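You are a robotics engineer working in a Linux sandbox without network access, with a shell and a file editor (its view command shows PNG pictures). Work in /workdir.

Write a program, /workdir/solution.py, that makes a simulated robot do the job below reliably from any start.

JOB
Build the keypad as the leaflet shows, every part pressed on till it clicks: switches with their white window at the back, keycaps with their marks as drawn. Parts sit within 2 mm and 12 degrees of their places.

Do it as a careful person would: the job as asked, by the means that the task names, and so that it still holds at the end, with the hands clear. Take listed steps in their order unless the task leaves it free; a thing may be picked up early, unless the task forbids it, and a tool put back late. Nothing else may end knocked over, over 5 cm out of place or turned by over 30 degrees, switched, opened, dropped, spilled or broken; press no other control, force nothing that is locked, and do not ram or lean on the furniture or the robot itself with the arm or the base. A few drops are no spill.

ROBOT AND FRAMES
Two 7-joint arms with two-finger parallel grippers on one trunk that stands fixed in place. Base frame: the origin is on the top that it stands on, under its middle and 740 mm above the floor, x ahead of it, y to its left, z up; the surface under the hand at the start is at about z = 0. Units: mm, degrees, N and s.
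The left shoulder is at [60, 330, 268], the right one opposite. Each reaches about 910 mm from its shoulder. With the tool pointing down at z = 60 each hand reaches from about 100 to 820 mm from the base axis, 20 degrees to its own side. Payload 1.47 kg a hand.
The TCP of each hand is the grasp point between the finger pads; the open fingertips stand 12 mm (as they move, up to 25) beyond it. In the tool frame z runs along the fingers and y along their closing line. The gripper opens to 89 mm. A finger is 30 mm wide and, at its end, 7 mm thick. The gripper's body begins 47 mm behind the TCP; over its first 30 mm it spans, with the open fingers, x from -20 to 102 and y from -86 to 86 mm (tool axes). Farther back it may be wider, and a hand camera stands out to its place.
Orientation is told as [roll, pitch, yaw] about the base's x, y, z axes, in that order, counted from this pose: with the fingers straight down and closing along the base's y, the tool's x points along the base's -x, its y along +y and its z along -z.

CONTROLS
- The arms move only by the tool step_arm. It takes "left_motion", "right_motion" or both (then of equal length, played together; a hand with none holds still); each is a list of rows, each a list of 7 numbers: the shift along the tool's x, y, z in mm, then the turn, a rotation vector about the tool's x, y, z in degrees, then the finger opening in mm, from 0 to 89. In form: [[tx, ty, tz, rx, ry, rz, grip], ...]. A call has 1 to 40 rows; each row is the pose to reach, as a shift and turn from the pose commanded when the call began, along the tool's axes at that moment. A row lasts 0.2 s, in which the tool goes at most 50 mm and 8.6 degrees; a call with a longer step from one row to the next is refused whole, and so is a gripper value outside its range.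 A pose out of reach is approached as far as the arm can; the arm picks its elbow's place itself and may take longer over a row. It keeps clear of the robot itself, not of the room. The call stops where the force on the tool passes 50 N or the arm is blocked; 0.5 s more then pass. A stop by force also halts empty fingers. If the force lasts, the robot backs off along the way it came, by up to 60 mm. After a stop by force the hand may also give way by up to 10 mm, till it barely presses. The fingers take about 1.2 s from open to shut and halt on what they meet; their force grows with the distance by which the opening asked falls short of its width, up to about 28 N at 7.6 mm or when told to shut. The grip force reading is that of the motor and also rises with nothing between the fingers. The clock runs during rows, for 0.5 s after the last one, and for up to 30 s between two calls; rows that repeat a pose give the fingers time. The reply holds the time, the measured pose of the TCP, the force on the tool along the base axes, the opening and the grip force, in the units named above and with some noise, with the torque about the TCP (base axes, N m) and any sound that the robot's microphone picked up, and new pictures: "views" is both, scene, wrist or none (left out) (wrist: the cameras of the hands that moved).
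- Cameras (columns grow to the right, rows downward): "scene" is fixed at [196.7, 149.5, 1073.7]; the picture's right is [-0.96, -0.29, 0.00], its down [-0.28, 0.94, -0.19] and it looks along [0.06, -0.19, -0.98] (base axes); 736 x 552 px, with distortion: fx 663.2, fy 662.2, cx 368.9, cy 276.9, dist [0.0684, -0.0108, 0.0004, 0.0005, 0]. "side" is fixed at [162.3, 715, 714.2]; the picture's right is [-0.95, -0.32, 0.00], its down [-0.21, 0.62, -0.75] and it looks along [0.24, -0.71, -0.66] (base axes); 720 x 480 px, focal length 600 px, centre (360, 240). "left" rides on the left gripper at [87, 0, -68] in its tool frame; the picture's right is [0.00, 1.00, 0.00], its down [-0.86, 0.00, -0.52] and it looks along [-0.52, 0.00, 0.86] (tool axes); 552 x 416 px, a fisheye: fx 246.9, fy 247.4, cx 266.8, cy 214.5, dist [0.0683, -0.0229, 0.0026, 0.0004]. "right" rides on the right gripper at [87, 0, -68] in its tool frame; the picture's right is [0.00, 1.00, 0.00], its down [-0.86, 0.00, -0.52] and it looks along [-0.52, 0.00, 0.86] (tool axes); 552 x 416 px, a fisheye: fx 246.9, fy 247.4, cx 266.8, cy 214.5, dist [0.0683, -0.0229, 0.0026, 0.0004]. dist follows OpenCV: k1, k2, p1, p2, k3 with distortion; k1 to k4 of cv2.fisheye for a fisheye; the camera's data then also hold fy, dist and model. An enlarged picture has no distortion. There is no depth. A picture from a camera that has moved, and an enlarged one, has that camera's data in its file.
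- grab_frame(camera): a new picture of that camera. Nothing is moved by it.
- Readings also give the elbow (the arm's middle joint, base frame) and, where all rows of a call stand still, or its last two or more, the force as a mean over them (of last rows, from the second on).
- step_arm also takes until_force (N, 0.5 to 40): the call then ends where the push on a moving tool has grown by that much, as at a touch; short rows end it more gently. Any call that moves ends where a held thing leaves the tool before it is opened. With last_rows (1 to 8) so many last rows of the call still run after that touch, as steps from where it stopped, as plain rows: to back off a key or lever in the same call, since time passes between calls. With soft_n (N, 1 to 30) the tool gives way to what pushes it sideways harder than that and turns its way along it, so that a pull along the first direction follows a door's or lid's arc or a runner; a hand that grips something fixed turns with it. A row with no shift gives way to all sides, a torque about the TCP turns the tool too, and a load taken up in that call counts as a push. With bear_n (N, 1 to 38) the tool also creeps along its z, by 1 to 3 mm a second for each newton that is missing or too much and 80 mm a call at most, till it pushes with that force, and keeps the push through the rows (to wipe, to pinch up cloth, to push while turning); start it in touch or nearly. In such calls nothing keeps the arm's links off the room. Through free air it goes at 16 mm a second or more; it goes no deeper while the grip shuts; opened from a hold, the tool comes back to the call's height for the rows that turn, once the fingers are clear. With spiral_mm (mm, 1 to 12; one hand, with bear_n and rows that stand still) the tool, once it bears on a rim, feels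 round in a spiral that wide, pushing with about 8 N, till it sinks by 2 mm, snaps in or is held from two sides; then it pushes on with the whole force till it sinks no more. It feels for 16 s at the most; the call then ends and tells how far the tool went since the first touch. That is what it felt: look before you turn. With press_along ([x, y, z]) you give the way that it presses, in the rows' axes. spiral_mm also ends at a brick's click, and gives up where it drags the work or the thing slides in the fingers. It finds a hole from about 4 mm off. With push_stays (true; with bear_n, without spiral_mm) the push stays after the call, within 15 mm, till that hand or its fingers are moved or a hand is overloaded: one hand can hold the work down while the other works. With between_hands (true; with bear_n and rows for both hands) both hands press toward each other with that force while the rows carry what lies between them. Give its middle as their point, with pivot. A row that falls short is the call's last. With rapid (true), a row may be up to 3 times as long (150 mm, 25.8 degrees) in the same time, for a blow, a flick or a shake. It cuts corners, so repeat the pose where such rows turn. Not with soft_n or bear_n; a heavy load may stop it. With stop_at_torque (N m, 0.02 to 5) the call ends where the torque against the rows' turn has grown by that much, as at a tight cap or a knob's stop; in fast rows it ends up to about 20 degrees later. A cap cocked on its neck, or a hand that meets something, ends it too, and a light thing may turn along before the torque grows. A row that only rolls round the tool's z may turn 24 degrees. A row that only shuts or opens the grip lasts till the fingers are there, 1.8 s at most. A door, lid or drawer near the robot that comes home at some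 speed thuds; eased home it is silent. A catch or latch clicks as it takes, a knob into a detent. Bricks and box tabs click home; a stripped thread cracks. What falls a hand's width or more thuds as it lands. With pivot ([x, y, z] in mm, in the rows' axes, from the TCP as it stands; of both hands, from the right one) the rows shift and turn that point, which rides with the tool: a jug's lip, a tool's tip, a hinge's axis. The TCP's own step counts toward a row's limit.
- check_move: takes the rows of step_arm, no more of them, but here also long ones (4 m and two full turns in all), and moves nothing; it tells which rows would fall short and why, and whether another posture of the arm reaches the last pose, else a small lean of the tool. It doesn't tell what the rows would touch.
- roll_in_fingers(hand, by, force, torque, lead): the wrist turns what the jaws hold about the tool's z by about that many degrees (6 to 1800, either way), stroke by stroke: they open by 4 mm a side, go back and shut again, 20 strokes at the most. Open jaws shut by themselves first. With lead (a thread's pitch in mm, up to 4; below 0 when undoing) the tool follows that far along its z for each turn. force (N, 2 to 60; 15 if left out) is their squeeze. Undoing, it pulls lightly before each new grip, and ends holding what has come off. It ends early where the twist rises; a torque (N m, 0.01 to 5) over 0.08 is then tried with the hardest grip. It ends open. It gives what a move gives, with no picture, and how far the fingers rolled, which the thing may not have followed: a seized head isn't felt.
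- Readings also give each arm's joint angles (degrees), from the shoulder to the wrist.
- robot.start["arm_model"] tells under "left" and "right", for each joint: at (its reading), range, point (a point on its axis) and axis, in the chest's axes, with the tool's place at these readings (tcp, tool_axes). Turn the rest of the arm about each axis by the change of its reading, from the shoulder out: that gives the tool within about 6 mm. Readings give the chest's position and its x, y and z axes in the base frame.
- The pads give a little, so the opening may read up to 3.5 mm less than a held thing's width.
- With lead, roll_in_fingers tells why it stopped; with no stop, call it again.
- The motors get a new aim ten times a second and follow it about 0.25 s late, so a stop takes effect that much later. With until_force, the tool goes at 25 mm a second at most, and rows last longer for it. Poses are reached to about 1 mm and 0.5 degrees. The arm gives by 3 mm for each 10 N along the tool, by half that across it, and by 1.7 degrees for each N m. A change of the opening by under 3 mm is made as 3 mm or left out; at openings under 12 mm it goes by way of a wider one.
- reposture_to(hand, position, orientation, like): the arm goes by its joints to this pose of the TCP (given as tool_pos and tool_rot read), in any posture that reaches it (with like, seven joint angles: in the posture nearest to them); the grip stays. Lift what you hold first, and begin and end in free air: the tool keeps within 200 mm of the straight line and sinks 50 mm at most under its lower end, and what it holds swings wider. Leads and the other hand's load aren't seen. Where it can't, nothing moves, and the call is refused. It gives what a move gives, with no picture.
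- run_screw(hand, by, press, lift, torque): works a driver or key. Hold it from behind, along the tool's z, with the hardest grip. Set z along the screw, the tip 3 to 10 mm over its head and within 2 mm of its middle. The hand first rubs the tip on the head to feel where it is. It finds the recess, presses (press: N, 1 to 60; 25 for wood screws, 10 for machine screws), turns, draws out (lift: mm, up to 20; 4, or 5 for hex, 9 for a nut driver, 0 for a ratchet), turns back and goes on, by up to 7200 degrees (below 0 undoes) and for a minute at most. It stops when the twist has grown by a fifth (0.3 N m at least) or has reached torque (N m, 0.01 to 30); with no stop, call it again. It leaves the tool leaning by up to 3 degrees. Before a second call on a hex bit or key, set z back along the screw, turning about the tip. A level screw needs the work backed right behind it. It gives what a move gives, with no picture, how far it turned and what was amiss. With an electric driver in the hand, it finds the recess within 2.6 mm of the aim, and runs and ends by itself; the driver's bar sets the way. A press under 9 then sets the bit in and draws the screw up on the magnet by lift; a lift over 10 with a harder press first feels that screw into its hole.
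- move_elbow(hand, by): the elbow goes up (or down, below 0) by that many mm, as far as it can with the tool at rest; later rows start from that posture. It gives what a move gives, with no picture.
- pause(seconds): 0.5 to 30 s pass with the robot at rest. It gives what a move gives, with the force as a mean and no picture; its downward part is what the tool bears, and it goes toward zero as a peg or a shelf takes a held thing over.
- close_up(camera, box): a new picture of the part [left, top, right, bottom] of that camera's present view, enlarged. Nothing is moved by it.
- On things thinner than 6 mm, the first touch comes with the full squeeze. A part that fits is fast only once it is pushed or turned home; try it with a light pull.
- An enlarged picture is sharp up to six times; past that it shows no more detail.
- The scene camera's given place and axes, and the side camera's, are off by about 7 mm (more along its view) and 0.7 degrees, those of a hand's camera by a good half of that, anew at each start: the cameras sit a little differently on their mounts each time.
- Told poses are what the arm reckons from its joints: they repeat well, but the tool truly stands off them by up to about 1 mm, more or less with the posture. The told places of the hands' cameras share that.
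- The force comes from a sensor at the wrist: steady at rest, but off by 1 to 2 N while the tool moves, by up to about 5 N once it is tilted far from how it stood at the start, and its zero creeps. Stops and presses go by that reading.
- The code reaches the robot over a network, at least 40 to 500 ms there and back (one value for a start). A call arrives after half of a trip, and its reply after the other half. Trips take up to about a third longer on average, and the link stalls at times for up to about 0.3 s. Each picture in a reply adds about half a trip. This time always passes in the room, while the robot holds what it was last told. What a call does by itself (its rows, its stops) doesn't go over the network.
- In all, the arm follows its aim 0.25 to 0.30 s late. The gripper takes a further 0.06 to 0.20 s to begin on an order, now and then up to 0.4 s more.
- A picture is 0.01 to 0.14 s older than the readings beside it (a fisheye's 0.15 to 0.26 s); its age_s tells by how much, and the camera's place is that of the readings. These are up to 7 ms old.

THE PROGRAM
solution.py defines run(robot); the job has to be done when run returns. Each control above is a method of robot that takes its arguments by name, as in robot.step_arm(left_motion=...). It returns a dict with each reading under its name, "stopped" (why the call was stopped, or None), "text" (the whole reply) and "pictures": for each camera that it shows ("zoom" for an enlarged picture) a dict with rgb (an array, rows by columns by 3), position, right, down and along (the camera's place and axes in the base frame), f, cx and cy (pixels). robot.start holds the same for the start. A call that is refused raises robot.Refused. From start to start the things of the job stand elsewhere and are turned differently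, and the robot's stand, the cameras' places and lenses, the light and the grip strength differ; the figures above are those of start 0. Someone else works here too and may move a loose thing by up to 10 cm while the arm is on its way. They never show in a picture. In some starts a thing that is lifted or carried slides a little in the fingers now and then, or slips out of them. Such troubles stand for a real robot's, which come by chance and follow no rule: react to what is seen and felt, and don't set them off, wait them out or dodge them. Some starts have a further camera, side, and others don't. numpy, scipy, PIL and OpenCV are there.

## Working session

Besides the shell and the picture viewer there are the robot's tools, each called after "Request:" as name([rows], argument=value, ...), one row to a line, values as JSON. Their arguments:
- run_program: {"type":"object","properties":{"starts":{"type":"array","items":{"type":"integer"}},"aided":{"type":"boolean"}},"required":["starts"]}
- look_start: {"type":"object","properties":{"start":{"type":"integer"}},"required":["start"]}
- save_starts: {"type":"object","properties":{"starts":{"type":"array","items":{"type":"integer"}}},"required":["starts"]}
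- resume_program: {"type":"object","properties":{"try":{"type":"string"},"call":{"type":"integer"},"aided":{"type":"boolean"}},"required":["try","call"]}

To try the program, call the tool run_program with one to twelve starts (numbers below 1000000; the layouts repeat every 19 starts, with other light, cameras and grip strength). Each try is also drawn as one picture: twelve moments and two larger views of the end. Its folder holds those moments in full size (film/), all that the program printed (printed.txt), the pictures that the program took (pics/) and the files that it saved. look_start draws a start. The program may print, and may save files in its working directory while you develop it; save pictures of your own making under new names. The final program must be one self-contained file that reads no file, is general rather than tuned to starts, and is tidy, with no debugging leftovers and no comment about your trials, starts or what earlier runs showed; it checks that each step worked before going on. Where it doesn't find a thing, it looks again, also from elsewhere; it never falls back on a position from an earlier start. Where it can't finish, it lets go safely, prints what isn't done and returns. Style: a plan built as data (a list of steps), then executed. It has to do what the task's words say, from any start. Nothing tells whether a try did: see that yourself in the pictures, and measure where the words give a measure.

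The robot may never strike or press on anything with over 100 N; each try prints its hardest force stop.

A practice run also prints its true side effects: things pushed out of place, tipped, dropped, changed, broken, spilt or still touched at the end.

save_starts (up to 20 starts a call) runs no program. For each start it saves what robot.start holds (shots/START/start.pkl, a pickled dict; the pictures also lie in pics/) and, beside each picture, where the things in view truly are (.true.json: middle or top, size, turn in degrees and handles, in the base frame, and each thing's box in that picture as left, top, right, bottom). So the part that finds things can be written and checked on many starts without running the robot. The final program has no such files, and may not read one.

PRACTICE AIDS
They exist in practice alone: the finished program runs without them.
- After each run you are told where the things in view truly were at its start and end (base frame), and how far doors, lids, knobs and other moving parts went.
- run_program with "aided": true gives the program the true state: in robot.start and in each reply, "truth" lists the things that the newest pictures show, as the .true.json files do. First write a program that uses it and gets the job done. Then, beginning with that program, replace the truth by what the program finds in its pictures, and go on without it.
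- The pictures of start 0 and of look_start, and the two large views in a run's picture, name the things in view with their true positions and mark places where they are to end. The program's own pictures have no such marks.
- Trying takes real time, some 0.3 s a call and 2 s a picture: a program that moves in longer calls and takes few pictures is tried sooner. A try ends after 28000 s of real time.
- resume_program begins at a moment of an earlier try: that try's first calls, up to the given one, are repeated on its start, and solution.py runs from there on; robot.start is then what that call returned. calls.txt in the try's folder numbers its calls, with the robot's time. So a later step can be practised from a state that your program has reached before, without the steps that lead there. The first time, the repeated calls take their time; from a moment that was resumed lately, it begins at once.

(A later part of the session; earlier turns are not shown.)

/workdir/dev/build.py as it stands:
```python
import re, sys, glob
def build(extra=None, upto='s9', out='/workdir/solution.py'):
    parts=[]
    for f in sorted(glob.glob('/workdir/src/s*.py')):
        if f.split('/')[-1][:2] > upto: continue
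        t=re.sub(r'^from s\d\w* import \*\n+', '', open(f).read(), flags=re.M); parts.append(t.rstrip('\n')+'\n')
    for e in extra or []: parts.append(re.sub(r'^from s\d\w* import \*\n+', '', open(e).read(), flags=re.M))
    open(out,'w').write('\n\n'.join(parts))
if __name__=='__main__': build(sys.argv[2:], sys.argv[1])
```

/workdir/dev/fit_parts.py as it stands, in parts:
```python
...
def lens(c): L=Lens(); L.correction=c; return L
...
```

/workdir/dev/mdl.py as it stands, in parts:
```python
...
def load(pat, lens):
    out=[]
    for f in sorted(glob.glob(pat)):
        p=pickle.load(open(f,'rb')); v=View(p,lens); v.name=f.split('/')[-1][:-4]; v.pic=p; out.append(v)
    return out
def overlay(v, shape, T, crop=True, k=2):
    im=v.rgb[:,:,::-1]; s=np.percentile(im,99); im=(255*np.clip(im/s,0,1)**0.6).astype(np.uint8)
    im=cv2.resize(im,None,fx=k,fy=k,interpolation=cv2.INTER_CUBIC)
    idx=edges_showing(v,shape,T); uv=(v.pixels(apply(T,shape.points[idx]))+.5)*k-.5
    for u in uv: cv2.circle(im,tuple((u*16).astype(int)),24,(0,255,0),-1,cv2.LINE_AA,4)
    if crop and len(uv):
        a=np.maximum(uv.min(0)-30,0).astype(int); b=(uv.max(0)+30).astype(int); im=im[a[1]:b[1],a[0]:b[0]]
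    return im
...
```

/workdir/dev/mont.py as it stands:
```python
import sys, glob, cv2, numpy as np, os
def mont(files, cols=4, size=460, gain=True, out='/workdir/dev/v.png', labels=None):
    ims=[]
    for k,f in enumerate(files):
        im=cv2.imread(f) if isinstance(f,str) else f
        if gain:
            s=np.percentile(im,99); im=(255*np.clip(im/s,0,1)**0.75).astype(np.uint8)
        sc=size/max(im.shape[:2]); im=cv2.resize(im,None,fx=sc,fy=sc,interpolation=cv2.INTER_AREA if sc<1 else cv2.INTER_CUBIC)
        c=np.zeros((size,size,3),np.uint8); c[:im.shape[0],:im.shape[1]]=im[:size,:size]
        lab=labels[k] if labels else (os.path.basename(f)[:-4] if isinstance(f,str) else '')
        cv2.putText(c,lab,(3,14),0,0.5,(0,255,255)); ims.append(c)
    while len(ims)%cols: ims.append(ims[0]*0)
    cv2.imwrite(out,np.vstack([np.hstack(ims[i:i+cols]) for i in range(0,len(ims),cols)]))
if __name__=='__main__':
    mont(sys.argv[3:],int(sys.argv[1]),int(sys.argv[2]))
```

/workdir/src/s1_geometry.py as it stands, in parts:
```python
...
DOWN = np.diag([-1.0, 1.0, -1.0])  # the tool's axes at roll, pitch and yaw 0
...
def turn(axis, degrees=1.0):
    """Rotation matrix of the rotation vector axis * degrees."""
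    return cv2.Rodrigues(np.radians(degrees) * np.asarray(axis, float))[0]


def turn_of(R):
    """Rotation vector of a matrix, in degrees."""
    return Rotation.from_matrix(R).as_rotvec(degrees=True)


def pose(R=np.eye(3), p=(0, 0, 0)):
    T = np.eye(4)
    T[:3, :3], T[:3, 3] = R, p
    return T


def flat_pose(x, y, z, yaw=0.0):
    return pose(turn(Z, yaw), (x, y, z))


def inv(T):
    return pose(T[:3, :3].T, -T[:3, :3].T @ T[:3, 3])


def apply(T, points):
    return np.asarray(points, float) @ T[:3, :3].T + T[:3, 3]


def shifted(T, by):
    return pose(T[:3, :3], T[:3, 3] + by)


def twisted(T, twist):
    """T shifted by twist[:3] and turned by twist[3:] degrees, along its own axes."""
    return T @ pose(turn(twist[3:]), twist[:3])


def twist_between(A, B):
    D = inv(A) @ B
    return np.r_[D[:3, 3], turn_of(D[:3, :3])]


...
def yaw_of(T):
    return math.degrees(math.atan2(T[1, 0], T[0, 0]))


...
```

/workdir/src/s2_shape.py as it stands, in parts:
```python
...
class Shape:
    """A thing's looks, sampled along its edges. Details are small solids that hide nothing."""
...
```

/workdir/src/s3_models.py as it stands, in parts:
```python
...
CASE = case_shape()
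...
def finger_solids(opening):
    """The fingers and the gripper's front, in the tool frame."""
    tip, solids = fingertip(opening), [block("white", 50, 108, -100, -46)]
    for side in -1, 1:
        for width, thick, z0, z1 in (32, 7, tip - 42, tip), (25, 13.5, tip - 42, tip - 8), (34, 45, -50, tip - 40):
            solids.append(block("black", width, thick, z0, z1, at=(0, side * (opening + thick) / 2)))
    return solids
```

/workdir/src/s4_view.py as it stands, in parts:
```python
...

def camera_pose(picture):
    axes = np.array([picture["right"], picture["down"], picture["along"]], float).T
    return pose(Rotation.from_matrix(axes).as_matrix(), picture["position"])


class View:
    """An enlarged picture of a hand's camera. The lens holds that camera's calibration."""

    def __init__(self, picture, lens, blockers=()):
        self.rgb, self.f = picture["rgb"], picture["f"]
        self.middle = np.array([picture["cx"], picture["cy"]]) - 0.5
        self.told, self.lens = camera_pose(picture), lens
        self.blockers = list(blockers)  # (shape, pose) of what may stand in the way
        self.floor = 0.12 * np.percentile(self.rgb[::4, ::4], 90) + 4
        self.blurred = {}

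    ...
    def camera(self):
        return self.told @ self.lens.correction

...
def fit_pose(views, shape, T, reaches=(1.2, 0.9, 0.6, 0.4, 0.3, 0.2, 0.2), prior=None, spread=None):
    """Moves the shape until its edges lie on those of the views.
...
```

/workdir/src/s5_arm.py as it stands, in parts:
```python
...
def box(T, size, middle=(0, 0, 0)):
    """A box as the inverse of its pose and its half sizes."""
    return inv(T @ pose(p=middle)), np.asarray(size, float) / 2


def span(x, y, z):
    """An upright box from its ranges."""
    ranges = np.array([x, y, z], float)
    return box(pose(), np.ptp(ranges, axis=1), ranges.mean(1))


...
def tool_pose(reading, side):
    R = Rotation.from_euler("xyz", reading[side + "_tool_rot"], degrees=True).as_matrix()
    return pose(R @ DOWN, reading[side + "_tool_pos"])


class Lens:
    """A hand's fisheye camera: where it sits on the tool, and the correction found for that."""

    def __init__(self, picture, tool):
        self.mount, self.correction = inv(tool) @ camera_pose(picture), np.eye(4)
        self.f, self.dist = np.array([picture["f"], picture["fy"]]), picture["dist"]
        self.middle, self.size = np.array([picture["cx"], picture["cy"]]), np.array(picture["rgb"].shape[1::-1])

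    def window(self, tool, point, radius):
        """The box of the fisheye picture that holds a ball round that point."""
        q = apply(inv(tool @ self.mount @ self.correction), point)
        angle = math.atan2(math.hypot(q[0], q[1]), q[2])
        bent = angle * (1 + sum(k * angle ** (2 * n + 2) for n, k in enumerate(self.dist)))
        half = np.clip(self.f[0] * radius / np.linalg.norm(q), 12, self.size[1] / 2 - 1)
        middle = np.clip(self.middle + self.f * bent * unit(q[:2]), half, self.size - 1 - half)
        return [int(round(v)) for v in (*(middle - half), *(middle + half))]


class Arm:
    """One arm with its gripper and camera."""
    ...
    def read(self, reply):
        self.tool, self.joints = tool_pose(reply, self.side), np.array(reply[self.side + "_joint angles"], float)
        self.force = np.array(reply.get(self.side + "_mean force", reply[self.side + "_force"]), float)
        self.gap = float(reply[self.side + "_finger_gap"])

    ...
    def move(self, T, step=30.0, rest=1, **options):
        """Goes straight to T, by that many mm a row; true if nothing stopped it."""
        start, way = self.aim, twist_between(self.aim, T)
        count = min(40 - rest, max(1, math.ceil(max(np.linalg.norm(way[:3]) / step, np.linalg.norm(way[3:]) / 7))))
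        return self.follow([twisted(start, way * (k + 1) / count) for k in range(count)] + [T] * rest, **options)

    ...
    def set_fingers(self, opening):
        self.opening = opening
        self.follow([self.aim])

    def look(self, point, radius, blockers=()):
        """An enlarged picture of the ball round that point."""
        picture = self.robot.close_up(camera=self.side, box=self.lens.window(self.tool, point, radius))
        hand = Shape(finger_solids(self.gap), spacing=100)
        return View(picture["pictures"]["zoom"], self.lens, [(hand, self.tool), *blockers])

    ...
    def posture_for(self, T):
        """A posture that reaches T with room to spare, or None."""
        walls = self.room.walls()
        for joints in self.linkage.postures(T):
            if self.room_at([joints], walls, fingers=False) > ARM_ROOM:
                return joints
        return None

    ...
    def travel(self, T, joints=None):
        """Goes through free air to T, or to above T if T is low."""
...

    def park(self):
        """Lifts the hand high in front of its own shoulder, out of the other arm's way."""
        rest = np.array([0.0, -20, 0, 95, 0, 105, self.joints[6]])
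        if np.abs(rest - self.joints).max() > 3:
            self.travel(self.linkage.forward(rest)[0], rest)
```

```bash
cd /workdir/runs/012_start36; sed -n '1,/= knob/p' printed.txt | tr -s ' ' | cut -c1-190
```

```text
case [359.42 -42.05 29.67] -89.74426024272316 0.2830087290435205 0.7467265211242873
===== switch
part [354.04 163.34 18.2 ] 0.11918416231053369 0.3697403961080003 0.7375870610770616
gap 14.1 [0.12 1.37 0.33]
in hand [-0.01 -0.59 -0.13 -0.31 -0.18 0.2 ] 0.5584960512563975 14.1
case moved [-0.12 -0.3 0.05 0.02 0.02 -0.05] 0.8011417433507143
[[-1.4 -1. -0.7 -0.4 0. 0.4 0.7 1. 1.4]
 [-1.5 -0.2 -0.3 0.1 0.2 0.4 0.9 1.5 1.6]
 [ 0.3 0.3 0.3 0.4 0.5 0.7 0.8 0.4 0.7]
 [ 5.6 5.6 5.4 5.7 5.6 5.5 5.5 5.6 5.4]
 [-2.2 -0.2 -1.9 -2.1 -2.2 -1.6 -2. -2. -1.6]
 [-1.9 -2.3 -2. -2.3 -2.2 -0.3 -2.3 -2.1 -0.8]
 [ 7.1 6.9 7.6 7.2 7. 6.4 7. 6.6 5.9]]
[[-1.4 -1. -0.7 -0.4 0. 0.4 0.7 1. 1.4]
 [ 0.5 0.4 0.7 0.9 0.7 0.9 0.4 0.5 0.9]
 [-1.7 -1.5 -0.2 -1.6 0.2 1. 1.2 1.2 1.5]
 [ 2.3 2.6 5.7 4. 5.5 5.6 5.4 5.6 5.5]
 [ 0.1 1.8 -1.3 -0.6 -2. -0.2 -1.5 -1.9 -0.4]
 [-1. -1.7 -0.5 -4.1 -2.1 -1.3 -0.5 -2.1 -2.5]
 [ 0. 1.2 6.4 5.5 7. 5.8 6.1 6.9 6.5]]
10 ['heard: snap']
[[ 5. 4. 3. 2. 1. 0. -1. -2. -3. -4. -5. -6. -7. -8. -9. -10. -11. -12. -13. -14. -15. -16. -17. -18. -19. ]
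 [ 0.3 0.4 0.5 0.4 0.5 0.5 0.8 0.8 0.9 0.9 0.7 0.7 0.7 0.7 0.7 0.7 0.7 0.8 1. 1.1 1. 1.2 1.2 1.3 1.4]
 [ -1. -1.3 -1.5 -1.5 -1.6 -1.6 -1.6 -1.3 -1.3 -1.3 -1.6 -1.7 -1.7 -1.7 -1.6 -1.6 -1.5 -1.5 -1.5 -1.5 -1.5 -1.4 -1.5 -1.6 -1.6]
 [ 5.2 4.3 3.1 2.1 1.7 1.6 1.6 1.7 1.6 1.6 0.8 0.8 0.8 0.8 0.8 0.7 0.5 0.3 -0. -0.2 -0.4 -0.5 -0.8 -0.9 -1. ]
 [ -0.1 0.1 0.3 -0. -0.3 -1.2 -1.2 -0.5 -1. -1.1 -2.1 -2. -2.7 -2.8 -2.9 -3.2 -2.1 -2.5 -3.3 -2.3 -3. -2.3 -3. -1.6 -2.3]
 [ 0.1 -0.7 -1. -0.5 -0.9 -1.6 -0.7 -1.5 -2.2 -2.3 -3. -1.9 -2.7 -2.8 -1.9 -3.4 -2.2 -2.5 -3.2 -3.1 -3.7 -2.1 -2.7 -2.1 -2.7]
 [ 0.1 0.5 0.5 0.2 1.6 4.8 6.2 7.7 9.8 10. 12.4 13.4 15.6 16. 17.4 20.8 20.3 22. 24.2 25.2 27.3 26.6 28.7 29.6 31.7]]
eased [0.78 0.27 0.24]
seated [ 0.02 0.06 0.13 0.18 -0.13 -0.04] 0.7880077144041221 case [ 0.05 0.77 -0.37 -0.64 0.26 0.17]
===== switch
part [283.8 212.73 17.84] 0.40423529527745333 0.41393467551087826 0.7503114975872208
gap 14.1 [0.6 2.75 0.48]
in hand [-0.11 -0.45 -0. -0.07 0.53 1.24] 0.5093071186552749 14.1
case moved [-0.19 0.24 0.35 0.05 -0.01 -0.08] 0.6716994437415603
[[ 5. 4. 3. 2. 1. 0. -1. -2. -3. -4. -5. -6. -7. -8. -9. -10. -11. -12. -13. -14. ]
 [ 0. 0.1 0.1 0.2 0.2 0.2 0.2 0.3 0.4 0.4 0.8 0.8 0.9 0.9 1. 1.1 1.1 1.2 1.3 1.2]
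 [ -0.1 -0.1 -0.1 -0. -0. 0.1 0. 0.1 0.2 0.2 0. 0.1 0.1 -0. -0. -0. -0. -0.1 0.1 0.1]
 [ 5. 5. 5. 5. 5. 5. 5. 5. 4.9 4.9 4.6 4.6 4.6 4.4 4.4 4.3 4.2 4.1 4. 3.9]
 [ -0.1 -0.7 -1.4 -1.4 -0.7 -1.2 -1.2 -1.8 -2.6 -2.4 -3.2 -1.5 -2.3 -2.6 -2.5 -2. -2.8 -3. -3.8 -2.4]
 [ -0.6 -1.3 -2.2 -1.3 -2.1 -2.7 -1.9 -2.4 -3.3 -2.3 -3. -2.1 -2.8 -2.2 -2. -3. -3.7 -3. -3.8 -3.1]
 [ 0.2 2.1 4.5 5.8 7.5 9.5 10.8 12.9 15. 16.1 18.2 19. 21.1 22.3 22.3 24.2 26.3 27.7 29.7 30.6]]
eased [-0.32 -0.33 -0.02]
seated [-0.38 -0.03 1.63 0.26 4.76 1.57] 0.5298365144753683 case [ 0.44 -0.39 -0.34 1.53 0.59 -0.27]
===== controller
part [388.46 266.18 15.89] 45.2704086951862 4.061787100383425 0.7373061673549444
gap 13.6 [-0.54 0.79 3.18]
in hand [ 0.05 -0.07 -0.02 -2.36 0.05 -1.57] 0.6840123746357474 13.6
case moved [-0.29 0.47 0.33 -0.02 -0.01 -0.26] 0.6205017735649417
[[-1.4 -1. -0.7 -0.4 0. 0.4 0.7 1. 1.4]
 [-1.2 -0.7 -0.4 -0.7 -0.1 -0.2 0.8 0.8 0.9]
 [ 0.3 0.3 -0.2 0. -0.2 0. -0.2 0.3 -0.2]
 [ 2.8 3.4 2.3 3.3 3.2 3.5 3. 3.4 3.4]
 [-0.3 -0.2 -0.4 -0.2 -0.2 -0.1 -0.1 -0.1 -0.1]
 [ 0.5 -0. -0.3 0.1 -0.2 -0. -0.1 -0.1 -0.2]
 [ 0.4 -0. 0.2 -0.2 -0. -0. -0.1 0.1 -0. ]]
[[-1.4 -1. -0.7 -0.4 0. 0.4 0.7 1. 1.4]
 [-1. -0.6 -0.5 -0.7 -0.5 -0.3 -0.3 -0.3 -0.4]
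 [-1. -0.5 -0.7 -0.1 0.1 0.8 1. 1.4 1.4]
 [ 2.6 3.4 3.6 3.6 3.4 2.7 3.7 2.9 3.7]
 [-0.1 -0.1 -0. -0.2 0.2 0.2 -0. 0.2 0.1]
 [ 0.1 -0.3 -0.2 -0. -0.1 0.2 -0. -0.1 0.2]
 [ 0.1 -0.2 0.3 0.4 0.2 0.3 0.4 0.2 0.2]]
[[ 5.6 4.6 3.6 2.6 1.6 0.6 -0.4 -1.4 -2.4 -3.4 -4.4 -5.4 -6.4 -7.4]
 [-0.8 -0.8 -0.7 -0.9 -0.8 -0.7 -0.5 -0.3 -0.3 -0.6 -0.5 -0.5 -0.2 -0.3]
 [ 0.4 0.6 0.3 0.3 0.3 0.3 0.4 0.5 0.4 0.4 0.4 0.4 0.6 0.5]
 [ 6.3 5.5 4.2 3.3 2.2 1.3 0.1 -0.1 -0.4 -0.5 -0.7 -0.7 -1.1 -2.5]
 [ 0.1 0.1 0. -0. -0.2 0.1 0.2 0.2 -0.9 -1.8 -1.7 -1.5 -2.4 -1.6]
 [-0.3 -0.1 -0.2 -0.3 -0.2 0.1 -0.1 0.1 -0.6 -1.2 -0.5 -0.4 -0.9 -1.6]
 [ 0. 0.2 0.4 0.1 -0. -0.1 0.3 2. 4.5 6.3 7.5 7.5 9.1 9.9]]
eased [ 0.29 -2.42 1.14]
seated [ 0.68 -0.29 -0.99 11.28 -0.33 -0.02] 0.4421602247940065 case [ 0.61 0.07 -0.28 -0.72 -0.8 0.48]
===== white cap
part [ 261.86 -135.19 8.3 ] 94.83663942386255 0.7892177165262414 0.7452040845401224
gap 17.6 [ 0. -0.16 0.19]
in hand [-0.4 -0.39 0.58 1.84 -1.28 1.22] 0.45215957625352327 17.6
case moved [ 0.01 -0.16 0.3 -0.03 -0.01 -0.02] 0.6885330326947001
[[-1.4 -1. -0.7 -0.4 0. 0.4 0.7 1. 1.4]
 [-0.5 -0.2 -0.2 0.2 0.1 0.9 0.6 0.7 1.9]
 [ 0.2 0.2 0.8 0.5 0.6 0.6 0.5 0.4 0.3]
 [ 6. 4.8 4.9 4.6 4.7 4.6 4.8 4.8 4.7]
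 [-1.2 -1.6 -2.6 -2.5 -2.5 -2.7 -2.3 -2.9 -1.5]
 [-3.1 -2.2 -2.8 -2.6 -1.7 -1.3 -1.7 -2.9 -3. ]
 [ 9.1 5.7 6.5 6.4 6. 6.3 6.2 7.1 6.5]]
[[-1.4 -1. -0.7 -0.4 0. 0.4 0.7 1. 1.4]
 [ 0.3 0.3 0.4 0.4 0.2 0.5 0.3 0.1 0.3]
 [-1. -0.9 -0.5 -0.4 0.1 0.5 0.8 0.8 1. ]
 [ 4.8 4.9 4.9 5. 4.6 4.8 4.9 4.7 4.7]
 [-1. -1.9 -1.3 -2.5 -2.7 -2.4 -2.8 -1.8 -2.8]
 [-1.6 -2.9 -3.4 -2.8 -2.6 -3. -3.1 -3.7 -4.1]
 [ 5.9 6.7 6.5 7. 7.2 7. 7.1 6.8 6.9]]
5 ['heard: snap']
[[ 3.5 2.5 1.5 0.5 -0.5 -1.5 -2.5 -3.5 -4.5 -5.5 -6.5 -7.5 -8.5 -9.5 -10.5 -11.5 -12.5 -13.5 -14.5 -15.5 -16.5 -17.5]
 [ -0.6 -0.4 -0.1 0.2 0.4 0.4 0.4 0.5 0.7 0.8 0.8 0.9 0.9 1. 1. 1.1 1.1 1. 1. 0.9 0.8 0.5]
 [ 0.3 0.5 0.4 0.5 0.5 0.4 0.5 0.5 0.5 0.4 0.3 0.4 0.4 0.5 0.5 0.6 0.6 0.4 0.4 0.4 0.4 0.2]
 [ 5. 4.9 4.8 4.7 4.6 3.7 3.7 3.7 3.7 3.8 3.7 3.7 3.7 3.4 3.2 3. 3. -0.4 -1.6 -1.9 -2.1 -3.9]
 [ 0.1 -0.5 -0.9 -1.3 -2.1 -1.4 -1.1 -1.6 -2.4 -3.3 -1.8 -2.4 -2.4 -2.9 -2.1 -1.9 -1.8 -0. -1. -0.7 -0.6 -0.6]
 [ -0.9 -1.4 -1.1 -1.3 -2. -2.3 -1.3 -1.8 -2.6 -3.3 -2.5 -3. -2.1 -2.5 -3.4 -2.4 -2.4 0. -1.5 -0.4 -0.2 -0.3]
 [ 0.8 2.9 4.6 6.4 8.6 9. 10. 11.9 14.2 16.4 17.1 19.1 20.3 22.1 23.6 24.7 24.8 20.1 21.8 22.4 22.3 22.6]]
eased [ 0. -0.71 -1.96]
seated [ 0.17 -0.42 -3.29 0.21 -8.4 -1.09] 0.32869280738752016 case [ 0.24 0.37 -0.17 -0.31 0.29 -0.09]
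===== knob
```

```bash
cd /workdir/dev; cat > lk.py <<'E'
import sys; sys.path.insert(0,'/workdir/src')
from mdl import *
from s5_arm import *
def ld(f):
    rgb,F,mid,cam,tool,gap=pickle.load(open(f,'rb')); pic=dict(rgb=rgb,f=F,cx=mid[0]+.5,cy=mid[1]+.5,position=cam[:3,3],right=cam[:3,0],down=cam[:3,1],along=cam[:3,2])
    v=View(pic,Lens0(),[(Shape(finger_solids(gap),spacing=100),tool)]); v.tool,v.gap=tool,gap; return v
class Lens0: correction=np.eye(4)
if __name__=='__main__':
    ims=[]
    for k in (6,7,14,22,30,38,19,23):
        v=ld(f'../runs/012_start36/v{k:03d}.pkl'); b=v.blockers; v.blockers=[]; ims.append(overlay(v,Shape(finger_solids(v.gap),spacing=1),v.tool,False))
    mont(ims,4,500,False)
E
python lk.py
```

```text
(no output)
```

View /workdir/dev/v.png

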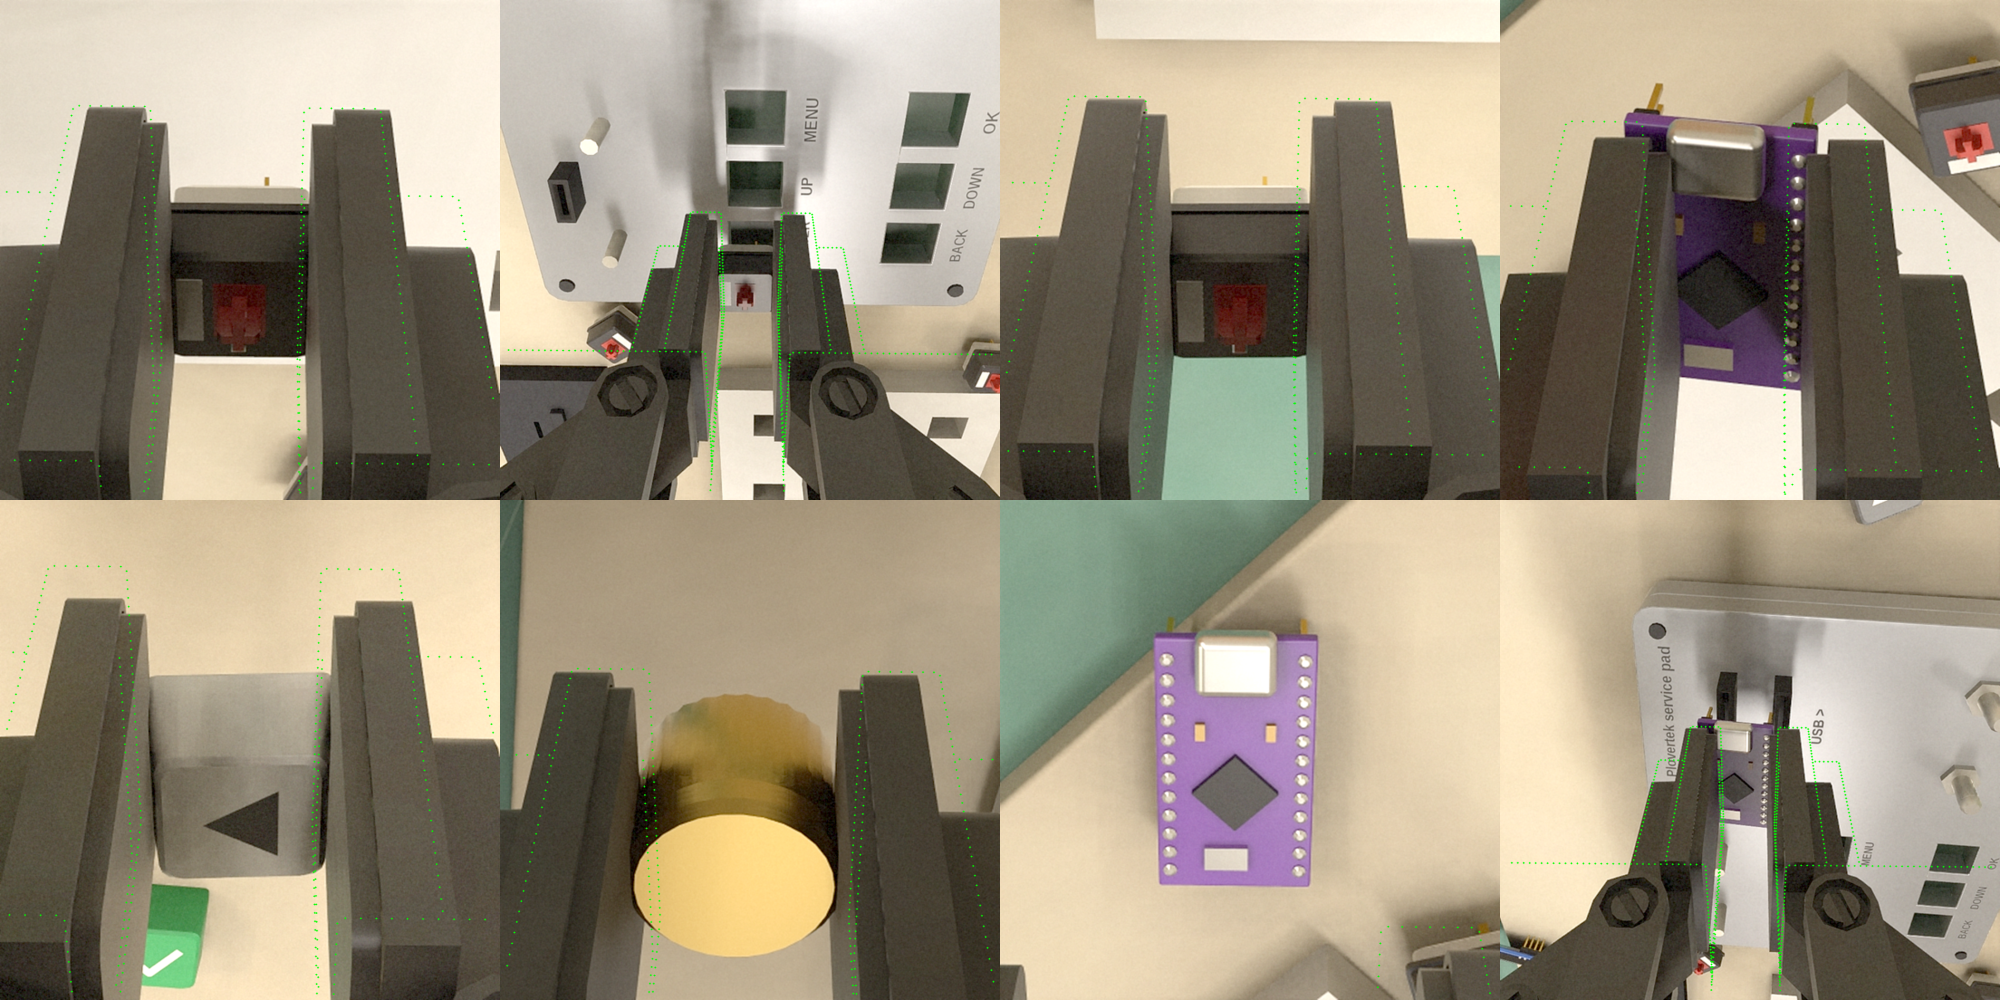

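```bash
cd /workdir/dev; cat > lk2.py <<'E'
from lk import *
M=[]
for f in sorted(glob.glob('../runs/012_start36/v*.pkl')):
    v=ld(f); M.append(inv(v.tool)@v.camera)
m=pose(Rotation.from_matrix([a[:3,:3] for a in M]).mean().as_matrix(),np.median([a[:3,3] for a in M],0))
for k,a in enumerate(M[:24]): print(k,twist_between(m,a), end=' | ' if k%2==0 else '\n')
p=pickle.load(open('../runs/009_start36/xz_0.pkl','rb')); print({k:(np.array(v).tolist()) for k,v in p.items() if k not in('rgb','tR','q')})
E
python lk2.py; sed -n '8,22p' ../runs/012_start36/calls.txt | tr '\n' ';'
```

```text
0 [-0.25 -0.07  0.12  0.03  0.01 -0.06] | 1 [-0.06  0.05  0.31  0.03  0.02 -0.02]
2 [-0.36 -0.11 -0.02  0.03  0.03 -0.03] | 3 [ 2.41 -0.25 -0.16 -0.04 -0.02 -0.01]
4 [ 3.02 -0.48 -0.53 -0.04 -0.02 -0.02] | 5 [ 2.78 -0.23 -0.33 -0.01 -0.01 -0.03]
6 [ 2.7  -0.43 -0.17 -0.05 -0.   -0.  ] | 7 [ 0.08  0.02  0.13  0.05  0.01 -0.  ]
8 [-0.09 -0.03  0.04  0.06  0.06  0.02] | 9 [-0.29  0.16 -0.08  0.06  0.02  0.02]
10 [-0.09  0.16 -0.08  0.07  0.02  0.03] | 11 [ 2.9  -0.49  0.04 -0.08  0.03  0.01]
12 [ 3.   -0.3  -0.08 -0.11  0.03 -0.  ] | 13 [ 2.6  -0.49  0.04 -0.08  0.05  0.01]
14 [ 3.17 -0.46 -0.22 -0.1  -0.02  0.05] | 15 [-0.31  0.39 -0.01  0.03 -0.01  0.04]
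16 [-0.11  0.27 -0.2   0.05 -0.01  0.04] | 17 [ 0.09  0.04 -0.21  0.05 -0.04  0.03]
18 [-0.12  0.12  0.06  0.06  0.    0.03] | 19 [ 4.08  1.    0.48 -0.1  -0.05 -0.03]
20 [ 3.86  1.21  0.25 -0.1  -0.03 -0.05] | 21 [ 3.79  1.01  0.71 -0.11 -0.03 -0.05]
22 [ 3.8   0.93  0.52 -0.07 -0.01  0.02] | 23 [-0.04 -0.04  0.4   0.03 -0.01  0.02]
{'position': [381.7, -10.1, 499.0], 'right': [1.0, 0.0035, -0.0006], 'down': [0.0035, -1.0, 0.0068], 'along': [-0.0006, -0.0068, -1.0], 'f': 1486.7, 'cx': 274.7, 'cy': 285.1, 'age_s': 0.217, 'tp': [380.2, -48.6, 397.1], 'side': 'left', 'gap': 88.9}
8 11.1 s close_up;9 13.4 s reposture_to;10 14.8 s step_arm;11 14.9 s close_up;12 16.7 s step_arm;13 16.9 s close_up;14 19.1 s step_arm;15 19.3 s close_up;16 21.1 s step_arm;17 23.2 s step_arm;18 24.8 s step_arm;19 26.1 s step_arm;20 27.2 s step_arm;21 27.4 s close_up;22 29.8 s reposture_to;
```

```bash
cd /workdir/dev; cat > lk2.py <<'E'
from lk import *
C=pickle.load(open('corr.pkl','rb'))
def test(name,pairs,corr):
    A=np.vstack([np.c_[t[:3,:3],np.eye(3)] for t,c in pairs]); b=np.concatenate([c[:3,3]-t[:3,3] for t,c in pairs])
    x=np.linalg.lstsq(A,b,rcond=1e-2)[0]; r=(A@x-b).reshape(-1,3); R=np.array([turn_of(t[:3,:3].T@c[:3,:3]) for t,c in pairs])
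    print(name,len(pairs),'mount',x[:3],'base offset',x[3:],'res',r.std(0),'rot std',R.std(0),'corr',twist_between(np.eye(4),corr))
V=[ld(f) for f in sorted(glob.glob('../runs/012_start36/v*.pkl'))]; test('012',[(v.tool,v.camera@inv(C['L36'])) for v in V],C['L36'])
for run,k in (('007_start36','L36'),('008_start7','L7'),('008_start1','L1'),('008_start1','R1'),('008_start12','L12')):
    P=[pickle.load(open(f,'rb')) for f in glob.glob(f'../runs/{run}/*.pkl')]; P=[p for p in P if 'tp' in p and p['side'][0]==k[0].lower()]
    test(run+k,[(pose(p['tR'],p['tp']),camera_pose(p)) for p in P],C[k])
for s in (0,1,7,12):
    d=pickle.load(open(f'../shots/{s}/start.pkl','rb')); p=d.get('pictures',d)
    print(s,[(inv(tool_pose(d,a))@camera_pose(p[a]))[:3,3] for a in('left','right')])
E
python lk2.py
```

```text
012 43 mount [ 86.6   -0.04 -67.94] base offset [ 1.71 -1.28 -0.63] res [0.17 0.18 0.18] rot std [0.04 0.07 0.04] corr [ 2.83  1.96 -5.58  0.04  0.25 -0.66]
007_start36L36 55 mount [ 86.56  -0.01 -67.66] base offset [ 1.76 -1.3  -0.33] res [0.17 0.16 0.15] rot std [0.06 0.07 0.03] corr [ 2.83  1.96 -5.58  0.04  0.25 -0.66]
008_start7L7 31 mount [ 86.57  -0.   -67.74] base offset [-1.51 -1.16 -0.35] res [0.16 0.18 0.15] rot std [0.05 0.05 0.03] corr [ 0.79  0.04  3.86  0.32 -0.14  0.32]
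008_start1L1 14 mount [ 86.57   0.02 -67.46] base offset [ 1.99  0.07 -0.09] res [0.16 0.12 0.13] rot std [0.03 0.04 0.02] corr [ 0.72  1.37 -0.02 -0.03 -0.13  0.42]
008_start1R1 15 mount [ 86.55   0.02 -67.62] base offset [-0.51 -0.56 -0.27] res [0.19 0.19 0.19] rot std [0.03 0.04 0.03] corr [ 0.99  2.1   2.72 -0.11 -0.11 -0.46]
008_start12L12 14 mount [ 86.58   0.08 -67.85] base offset [-1.75 -0.09 -0.39] res [0.15 0.15 0.12] rot std [0.05 0.06 0.04] corr [ 4.11 -0.14 -2.46 -0.06 -0.23  0.65]
0 [array([ 85.5,  -0.9, -67.8]), array([ 86.98,  -0.4 , -67.65])]
1 [array([ 84.72,  -0.12, -67.35]), array([ 87.22,  -0.8 , -67.35])]
7 [array([ 88.18,  -0.78, -67.16]), array([ 86.3 ,   0.85, -67.2 ])]
12 [array([ 88.4,  -0.3, -67.2]), array([ 86.2 ,   0.58, -67.4 ])]
```

```bash
cd /workdir/dev
cat > lk3.py <<'E'
from lk import *
import fit_case_model as fc
C=pickle.load(open('corr.pkl','rb'))
for run,k,pat,T0 in (('007_start36','L36','case_*',flat_pose(359.4,-42,29.7,-89.8)),('008_start7','L7','caseL_*',None),('008_start1','L1','caseL_*',None)):
  for mode in ('pic','tool','picrot','avg'):
    L=Lens0(); L.correction=C[k].copy(); V=load(f'../runs/{run}/{pat}.pkl',L)
    P=[v.pic for v in V]; m=Rotation.from_matrix([p['tR'].T@camera_pose(p)[:3,:3] for p in P]).mean().as_matrix(); M=pose(m,(86.57,0,-67.7))
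    T=T0 if T0 is not None else {'L7':flat_pose(300.5,-27,29.7,17),'L1':flat_pose(251,-1,30,-36)}[k]
    T=fit_pose(V,CASE,T,(3,2,1.5,1,.7,.5,.3))
    off=np.mean([v.told[:3,3]-(pose(v.pic['tR'],v.pic['tp'])@M)[:3,3] for v in V],0)
    for v in V:
        a=shifted(v.told,-off)@inv(M); b=pose(v.pic['tR'],v.pic['tp'])
        v.told={'pic':a,'tool':b,'picrot':pose(a[:3,:3],b[:3,3]),'avg':twisted(a,twist_between(a,b)/2)}[mode]@M
    T=shifted(T,-off)
    Ts=[fit_pose([v],CASE,T,(1,.7,.5,.3,.3,.2),prior=T,spread=(5,5,5,.01,.01,5)) for v in V]; e=np.array([twist_between(T,t) for t in Ts])
    print(run,mode,T[:3,3],e.std(0))
E
python lk3.py
```

```text
007_start36 pic [357.51 -40.53  29.81] [0.17 0.14 0.16 0.   0.   0.02]
007_start36 tool [357.51 -40.53  29.81] [0.13 0.12 0.1  0.   0.   0.02]
007_start36 picrot [357.51 -40.53  29.81] [0.13 0.12 0.07 0.   0.   0.02]
007_start36 avg [357.51 -40.53  29.81] [0.13 0.11 0.09 0.   0.   0.01]
008_start7 pic [302.16 -26.49  29.18] [0.11 0.1  0.29 0.   0.   0.03]
008_start7 tool [302.16 -26.49  29.18] [0.1  0.16 0.23 0.   0.   0.04]
008_start7 picrot [302.16 -26.49  29.18] [0.07 0.17 0.21 0.   0.   0.03]
008_start7 avg [302.16 -26.49  29.18] [0.07 0.12 0.25 0.   0.   0.03]
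008_start1 pic [249.13  -0.37  29.67] [0.14 0.1  0.21 0.   0.   0.02]
008_start1 tool [249.13  -0.37  29.67] [0.11 0.14 0.22 0.   0.   0.04]
008_start1 picrot [249.13  -0.37  29.67] [0.13 0.13 0.22 0.   0.   0.02]
008_start1 avg [249.13  -0.37  29.67] [0.08 0.11 0.21 0.   0.   0.03]
```

```bash
cd /workdir; df -h . | tail -1; du -sh runs; python - <<'E'
p='src/s4_view.py'; t=open(p).read()
t=t.replace('''def camera_pose(picture):
    axes = np.array([picture["right"], picture["down"], picture["along"]], float).T
    return pose(Rotation.from_matrix(axes).as_matrix(), picture["position"])


''','')
t=t.replace('''    def __init__(self, picture, lens, blockers=()):
        self.rgb, self.f = picture["rgb"], picture["f"]''','''    def __init__(self, picture, tool, lens, blockers=()):
        self.rgb, self.f = picture["rgb"], picture["f"]''')
t=t.replace("self.told, self.lens = camera_pose(picture), lens","self.tool, self.lens = tool, lens")
t=t.replace("return self.told @ self.lens.correction","return self.tool @ self.lens.mount")
t=t.replace("The lens holds that camera's calibration.","The lens tells where that camera sits on the tool.")
open(p,'w').write(t)
p='src/s5_arm.py'; t=open(p).read()
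t=t.replace('''    """A hand's fisheye camera: where it sits on the tool, and the correction found for that."""''','''    """A hand's fisheye camera. Its mount is its pose on the tool: as told at first, then as calibrated."""''')
t=t.replace('''        self.mount, self.correction = inv(tool) @ camera_pose(picture), np.eye(4)
''','''        axes = Rotation.from_matrix(np.array([picture["right"], picture["down"], picture["along"]], float).T)
        self.mount = inv(tool) @ pose(axes.as_matrix(), picture["position"])
''')
t=t.replace("inv(tool @ self.mount @ self.correction)","inv(tool @ self.mount)")
t=t.replace('''View(picture["pictures"]["zoom"], self.lens,''','''View(picture["pictures"]["zoom"], self.tool, self.lens,''')
t=t.replace('''    def park(self):''','''    def vantage(self, point, stands, tilt=0.0, yaws=None):
        """Tool poses, all turned alike, that put the camera at these (behind, aside, above) of the point."""
        if yaws is None:
            now = yaw_of(self.tool) + 180
            yaws = [now + turned for turned in (0, 45, -45, 90, -90, 135, -135, 180)]
        for yaw in yaws:
            R = turn(Z, yaw) @ DOWN @ turn(Y, tilt)
            poses = [pose(R, point + turn(Z, yaw) @ np.multiply(stand, (-1, 1, 1)) - R @ self.lens.mount[:3, 3])
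                     for stand in stands]
            postures = [self.posture_for(T) for T in poses]
            if all(joints is not None for joints in postures) and np.ptp(postures, axis=0).max() < 70:
                return poses
        return None

    def views_from(self, poses, point, radius, blockers=()):
        self.opening = 89.0
        self.travel(poses[0])
        views = []
        for T in poses:
            self.move(T, step=40, rest=2)
            views.append(self.look(point, radius, blockers))
        return views

    def park(self):''')
open(p,'w').write(t)
E
cat > dev/x3.py <<'E'
import pickle
np.set_printoptions(suppress=True, linewidth=220, precision=2)
class Room:
    def __init__(s, wall, foot): s.wall, s.foot = wall, foot
    def walls(s): return [span((-500, 1500), (-1500, 1500), (-100, 0)), span((-500, 1500), (-1500, s.wall), (0, 1500)), span((-70, 80), (-60, 60), (0, 1100)),
                          box(pose(turn(Y, -60), (s.foot, 0, 0)), (270, 1200, 100), (135, 0, -50))]
    def things(s): return [span((140, s.foot), (-500, 600), (0, 45))]
DISP = {0:(470,122),1:(429,107),2:(456,91),3:(246,147),4:(463,130),5:(418,244),6:(374,126),7:(375,-156),8:(406,103),9:(507,-115),11:(427,-11),12:(482,72),13:(389,92),14:(469,214),15:(466,110),16:(466,62),17:(504,81),18:(324,220)}
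def run(robot):
    import os, json
    n = int(os.getcwd().split('start')[-1]); lay = n % 19
    truth = json.load(open(f'/workdir/shots/{lay}/pics/000_scene.true.json'))['things']; seen = {(t['name'], tuple(t['centre'])) for t in truth}
    for f in ('left', 'right', 'side'):
        for t in json.load(open(f'/workdir/shots/{lay}/pics/000_{f}.true.json'))['things']:
            if (t['name'], tuple(t['centre'])) not in seen: truth.append(t); seen.add((t['name'], tuple(t['centre'])))
    room = Room(-465, 490); L, R = Arm(robot, 'left', room), Arm(robot, 'right', room); L.other, R.other = R, L
    D = dict(truth=truth, lens={a.side: dict(a.lens.__dict__) for a in (L, R)}, views=[])
    def keep(a, tag, V):
        for v in V: D['views'].append(dict(tag=tag, side=a.side, png=cv2.imencode('.png', v.rgb)[1], f=v.f, cx=v.middle[0] + .5, cy=v.middle[1] + .5, tool=v.tool, gap=a.gap, q=a.joints))
    case = np.array([t for t in truth if 'case' in t['name']][0]['centre']); case[2] = 30
    parts = [(k, np.array(t['centre'])) for k, t in enumerate(truth) if 'case' not in t['name']]
    if lay in DISP: parts.append(('display', np.array([*DISP[lay], 13.])))
    todo = list(parts)
    for a in (L, R):
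        a.other.park()
        ys = (0, 200, 400) if a is L else (-170, -370)
        for y in ys:
            for x in (230, 430):
                P = np.array([x, y, 8.]); poses = a.vantage(P, [(60, 0, 340)])
                if poses is None: print('no station', x, y); continue
                try: keep(a, ('survey', x, y), a.views_from(poses, P, 190))
                except Trouble as e: print(e)
        for yaw, tilt in ((0, 0), (90, 0), (180, 0), (270, 0), (90, 25), (270, -20), (180, 25), (180, -20)):
            d = 215; t = math.radians(31 - tilt); poses = a.vantage(case, [(d * math.sin(t), 0, d * math.cos(t))], tilt, [yaw, yaw + 25, yaw - 25])
            if poses is None: print('no calib', a.side, yaw, tilt); continue
            try: keep(a, ('case', yaw, tilt), a.views_from(poses, case, 100))
            except Trouble as e: print(e)
        for g in (89, 40, 16):
            a.set_fingers(g); a.move(a.aim); keep(a, ('fingers', g), [a.look(apply(a.tool, (0, 0, 10)), g / 2 + 22)])
        for k, P in sorted(todo, key=lambda p: -p[1][1]):
            if a is L and P[1] < -100 and np.hypot(P[0] - 60, P[1] + 330) > 260: continue
            if a is L and np.hypot(P[0] - 60, P[1] - 330) < 230: continue
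            poses = a.vantage(P, [(100, 0, 170), (-5, 85, 170), (-5, -85, 170)])
            if poses is None: print('no view', a.side, k, P); continue
            try: keep(a, ('part', k), a.views_from(poses, P, 36)); todo = [p for p in todo if p[0] != k]
            except Trouble as e: print(e)
    print('left over', todo)
    pickle.dump(D, open('data.pkl', 'wb'))
E
python dev/build.py s5 dev/x3.py
```

```text
/dev/vda        252G  2.0G   80G   3% /
478M	runs
```

Request:
run_program(starts=[37], aided=true)

```text
start 37: the program ran to its end; ended at 267 s after 179 calls; force stops 0; side effects: none; picture: runs/013_start37/film.png
truly, at the start (base frame, mm): keypad case middle [305.0, 94.0, 26.0], turned 176.0 degrees; key switch middle [250.0, 393.0, 17.0], turned -94.0 degrees; key switch middle [285.0, 315.0, 19.0], turned 0.0 degrees; key switch middle [250.0, 190.0, 17.0], turned 69.0 degrees; key switch middle [388.0, 376.0, 16.0], turned -49.0 degrees; key switch middle [404.0, 326.0, 17.0], turned -57.0 degrees; key switch middle [408.0, 225.0, 17.0], turned 132.0 degrees; red keycap middle [358.0, -79.0, 13.0], turned 61.0 degrees; white keycap middle [247.0, 1.0, 13.0], turned 110.0 degrees; blue keycap middle [358.0, -215.0, 11.0], turned 46.0 degrees; yellow keycap middle [283.0, -187.0, 13.0], turned 29.0 degrees; grey keycap middle [320.0, -60.0, 13.0], turned 149.0 degrees; green keycap middle [166.0, -125.0, 5.0], turned -134.0 degrees; knurled knob middle [472.0, 210.0, 16.0], turned 153.0 degrees; knurled knob middle [502.0, -116.0, 16.0], turned -130.0 degrees; controller module middle [491.0, 411.0, 14.0], turned -125.0 degrees
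truly, at the end (base frame, mm): keypad case middle [305.0, 94.0, 26.0], turned 176.0 degrees; key switch middle [250.0, 393.0, 17.0], turned -94.0 degrees; key switch middle [285.0, 315.0, 19.0], turned 0.0 degrees; key switch middle [250.0, 190.0, 17.0], turned 69.0 degrees; key switch middle [388.0, 376.0, 16.0], turned -49.0 degrees; key switch middle [404.0, 326.0, 17.0], turned -57.0 degrees; key switch middle [408.0, 225.0, 17.0], turned 132.0 degrees; red keycap middle [358.0, -79.0, 13.0], turned 61.0 degrees; white keycap middle [247.0, 1.0, 13.0], turned 110.0 degrees; blue keycap middle [358.0, -215.0, 11.0], turned 46.0 degrees; yellow keycap middle [283.0, -187.0, 13.0], turned 29.0 degrees; grey keycap middle [320.0, -60.0, 13.0], turned 149.0 degrees; green keycap middle [166.0, -125.0, 5.0], turned -134.0 degrees; knurled knob middle [472.0, 210.0, 16.0], turned 153.0 degrees; knurled knob middle [502.0, -116.0, 16.0], turned -130.0 degrees; controller module middle [491.0, 411.0, 14.0], turned -125.0 degrees
no view left 15 [490. 412.  14.]
no view left 12 [ 166. -125.    5.]
no view right 15 [490. 412.  14.]
no view right 1 [250. 393.  17.]
no view right 2 [285. 316.  19.]
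no view right 14 [ 502. -116.   16.]
no view right 12 [ 166. -125.    5.]
left over [(1, array([250., 393.,  17.])), (2, array([285., 316.,  19.])), (12, array([ 166., -125.,    5.])), (14, array([ 502., -116.,   16.])), (15, array([490., 412.,  14.]))]
```

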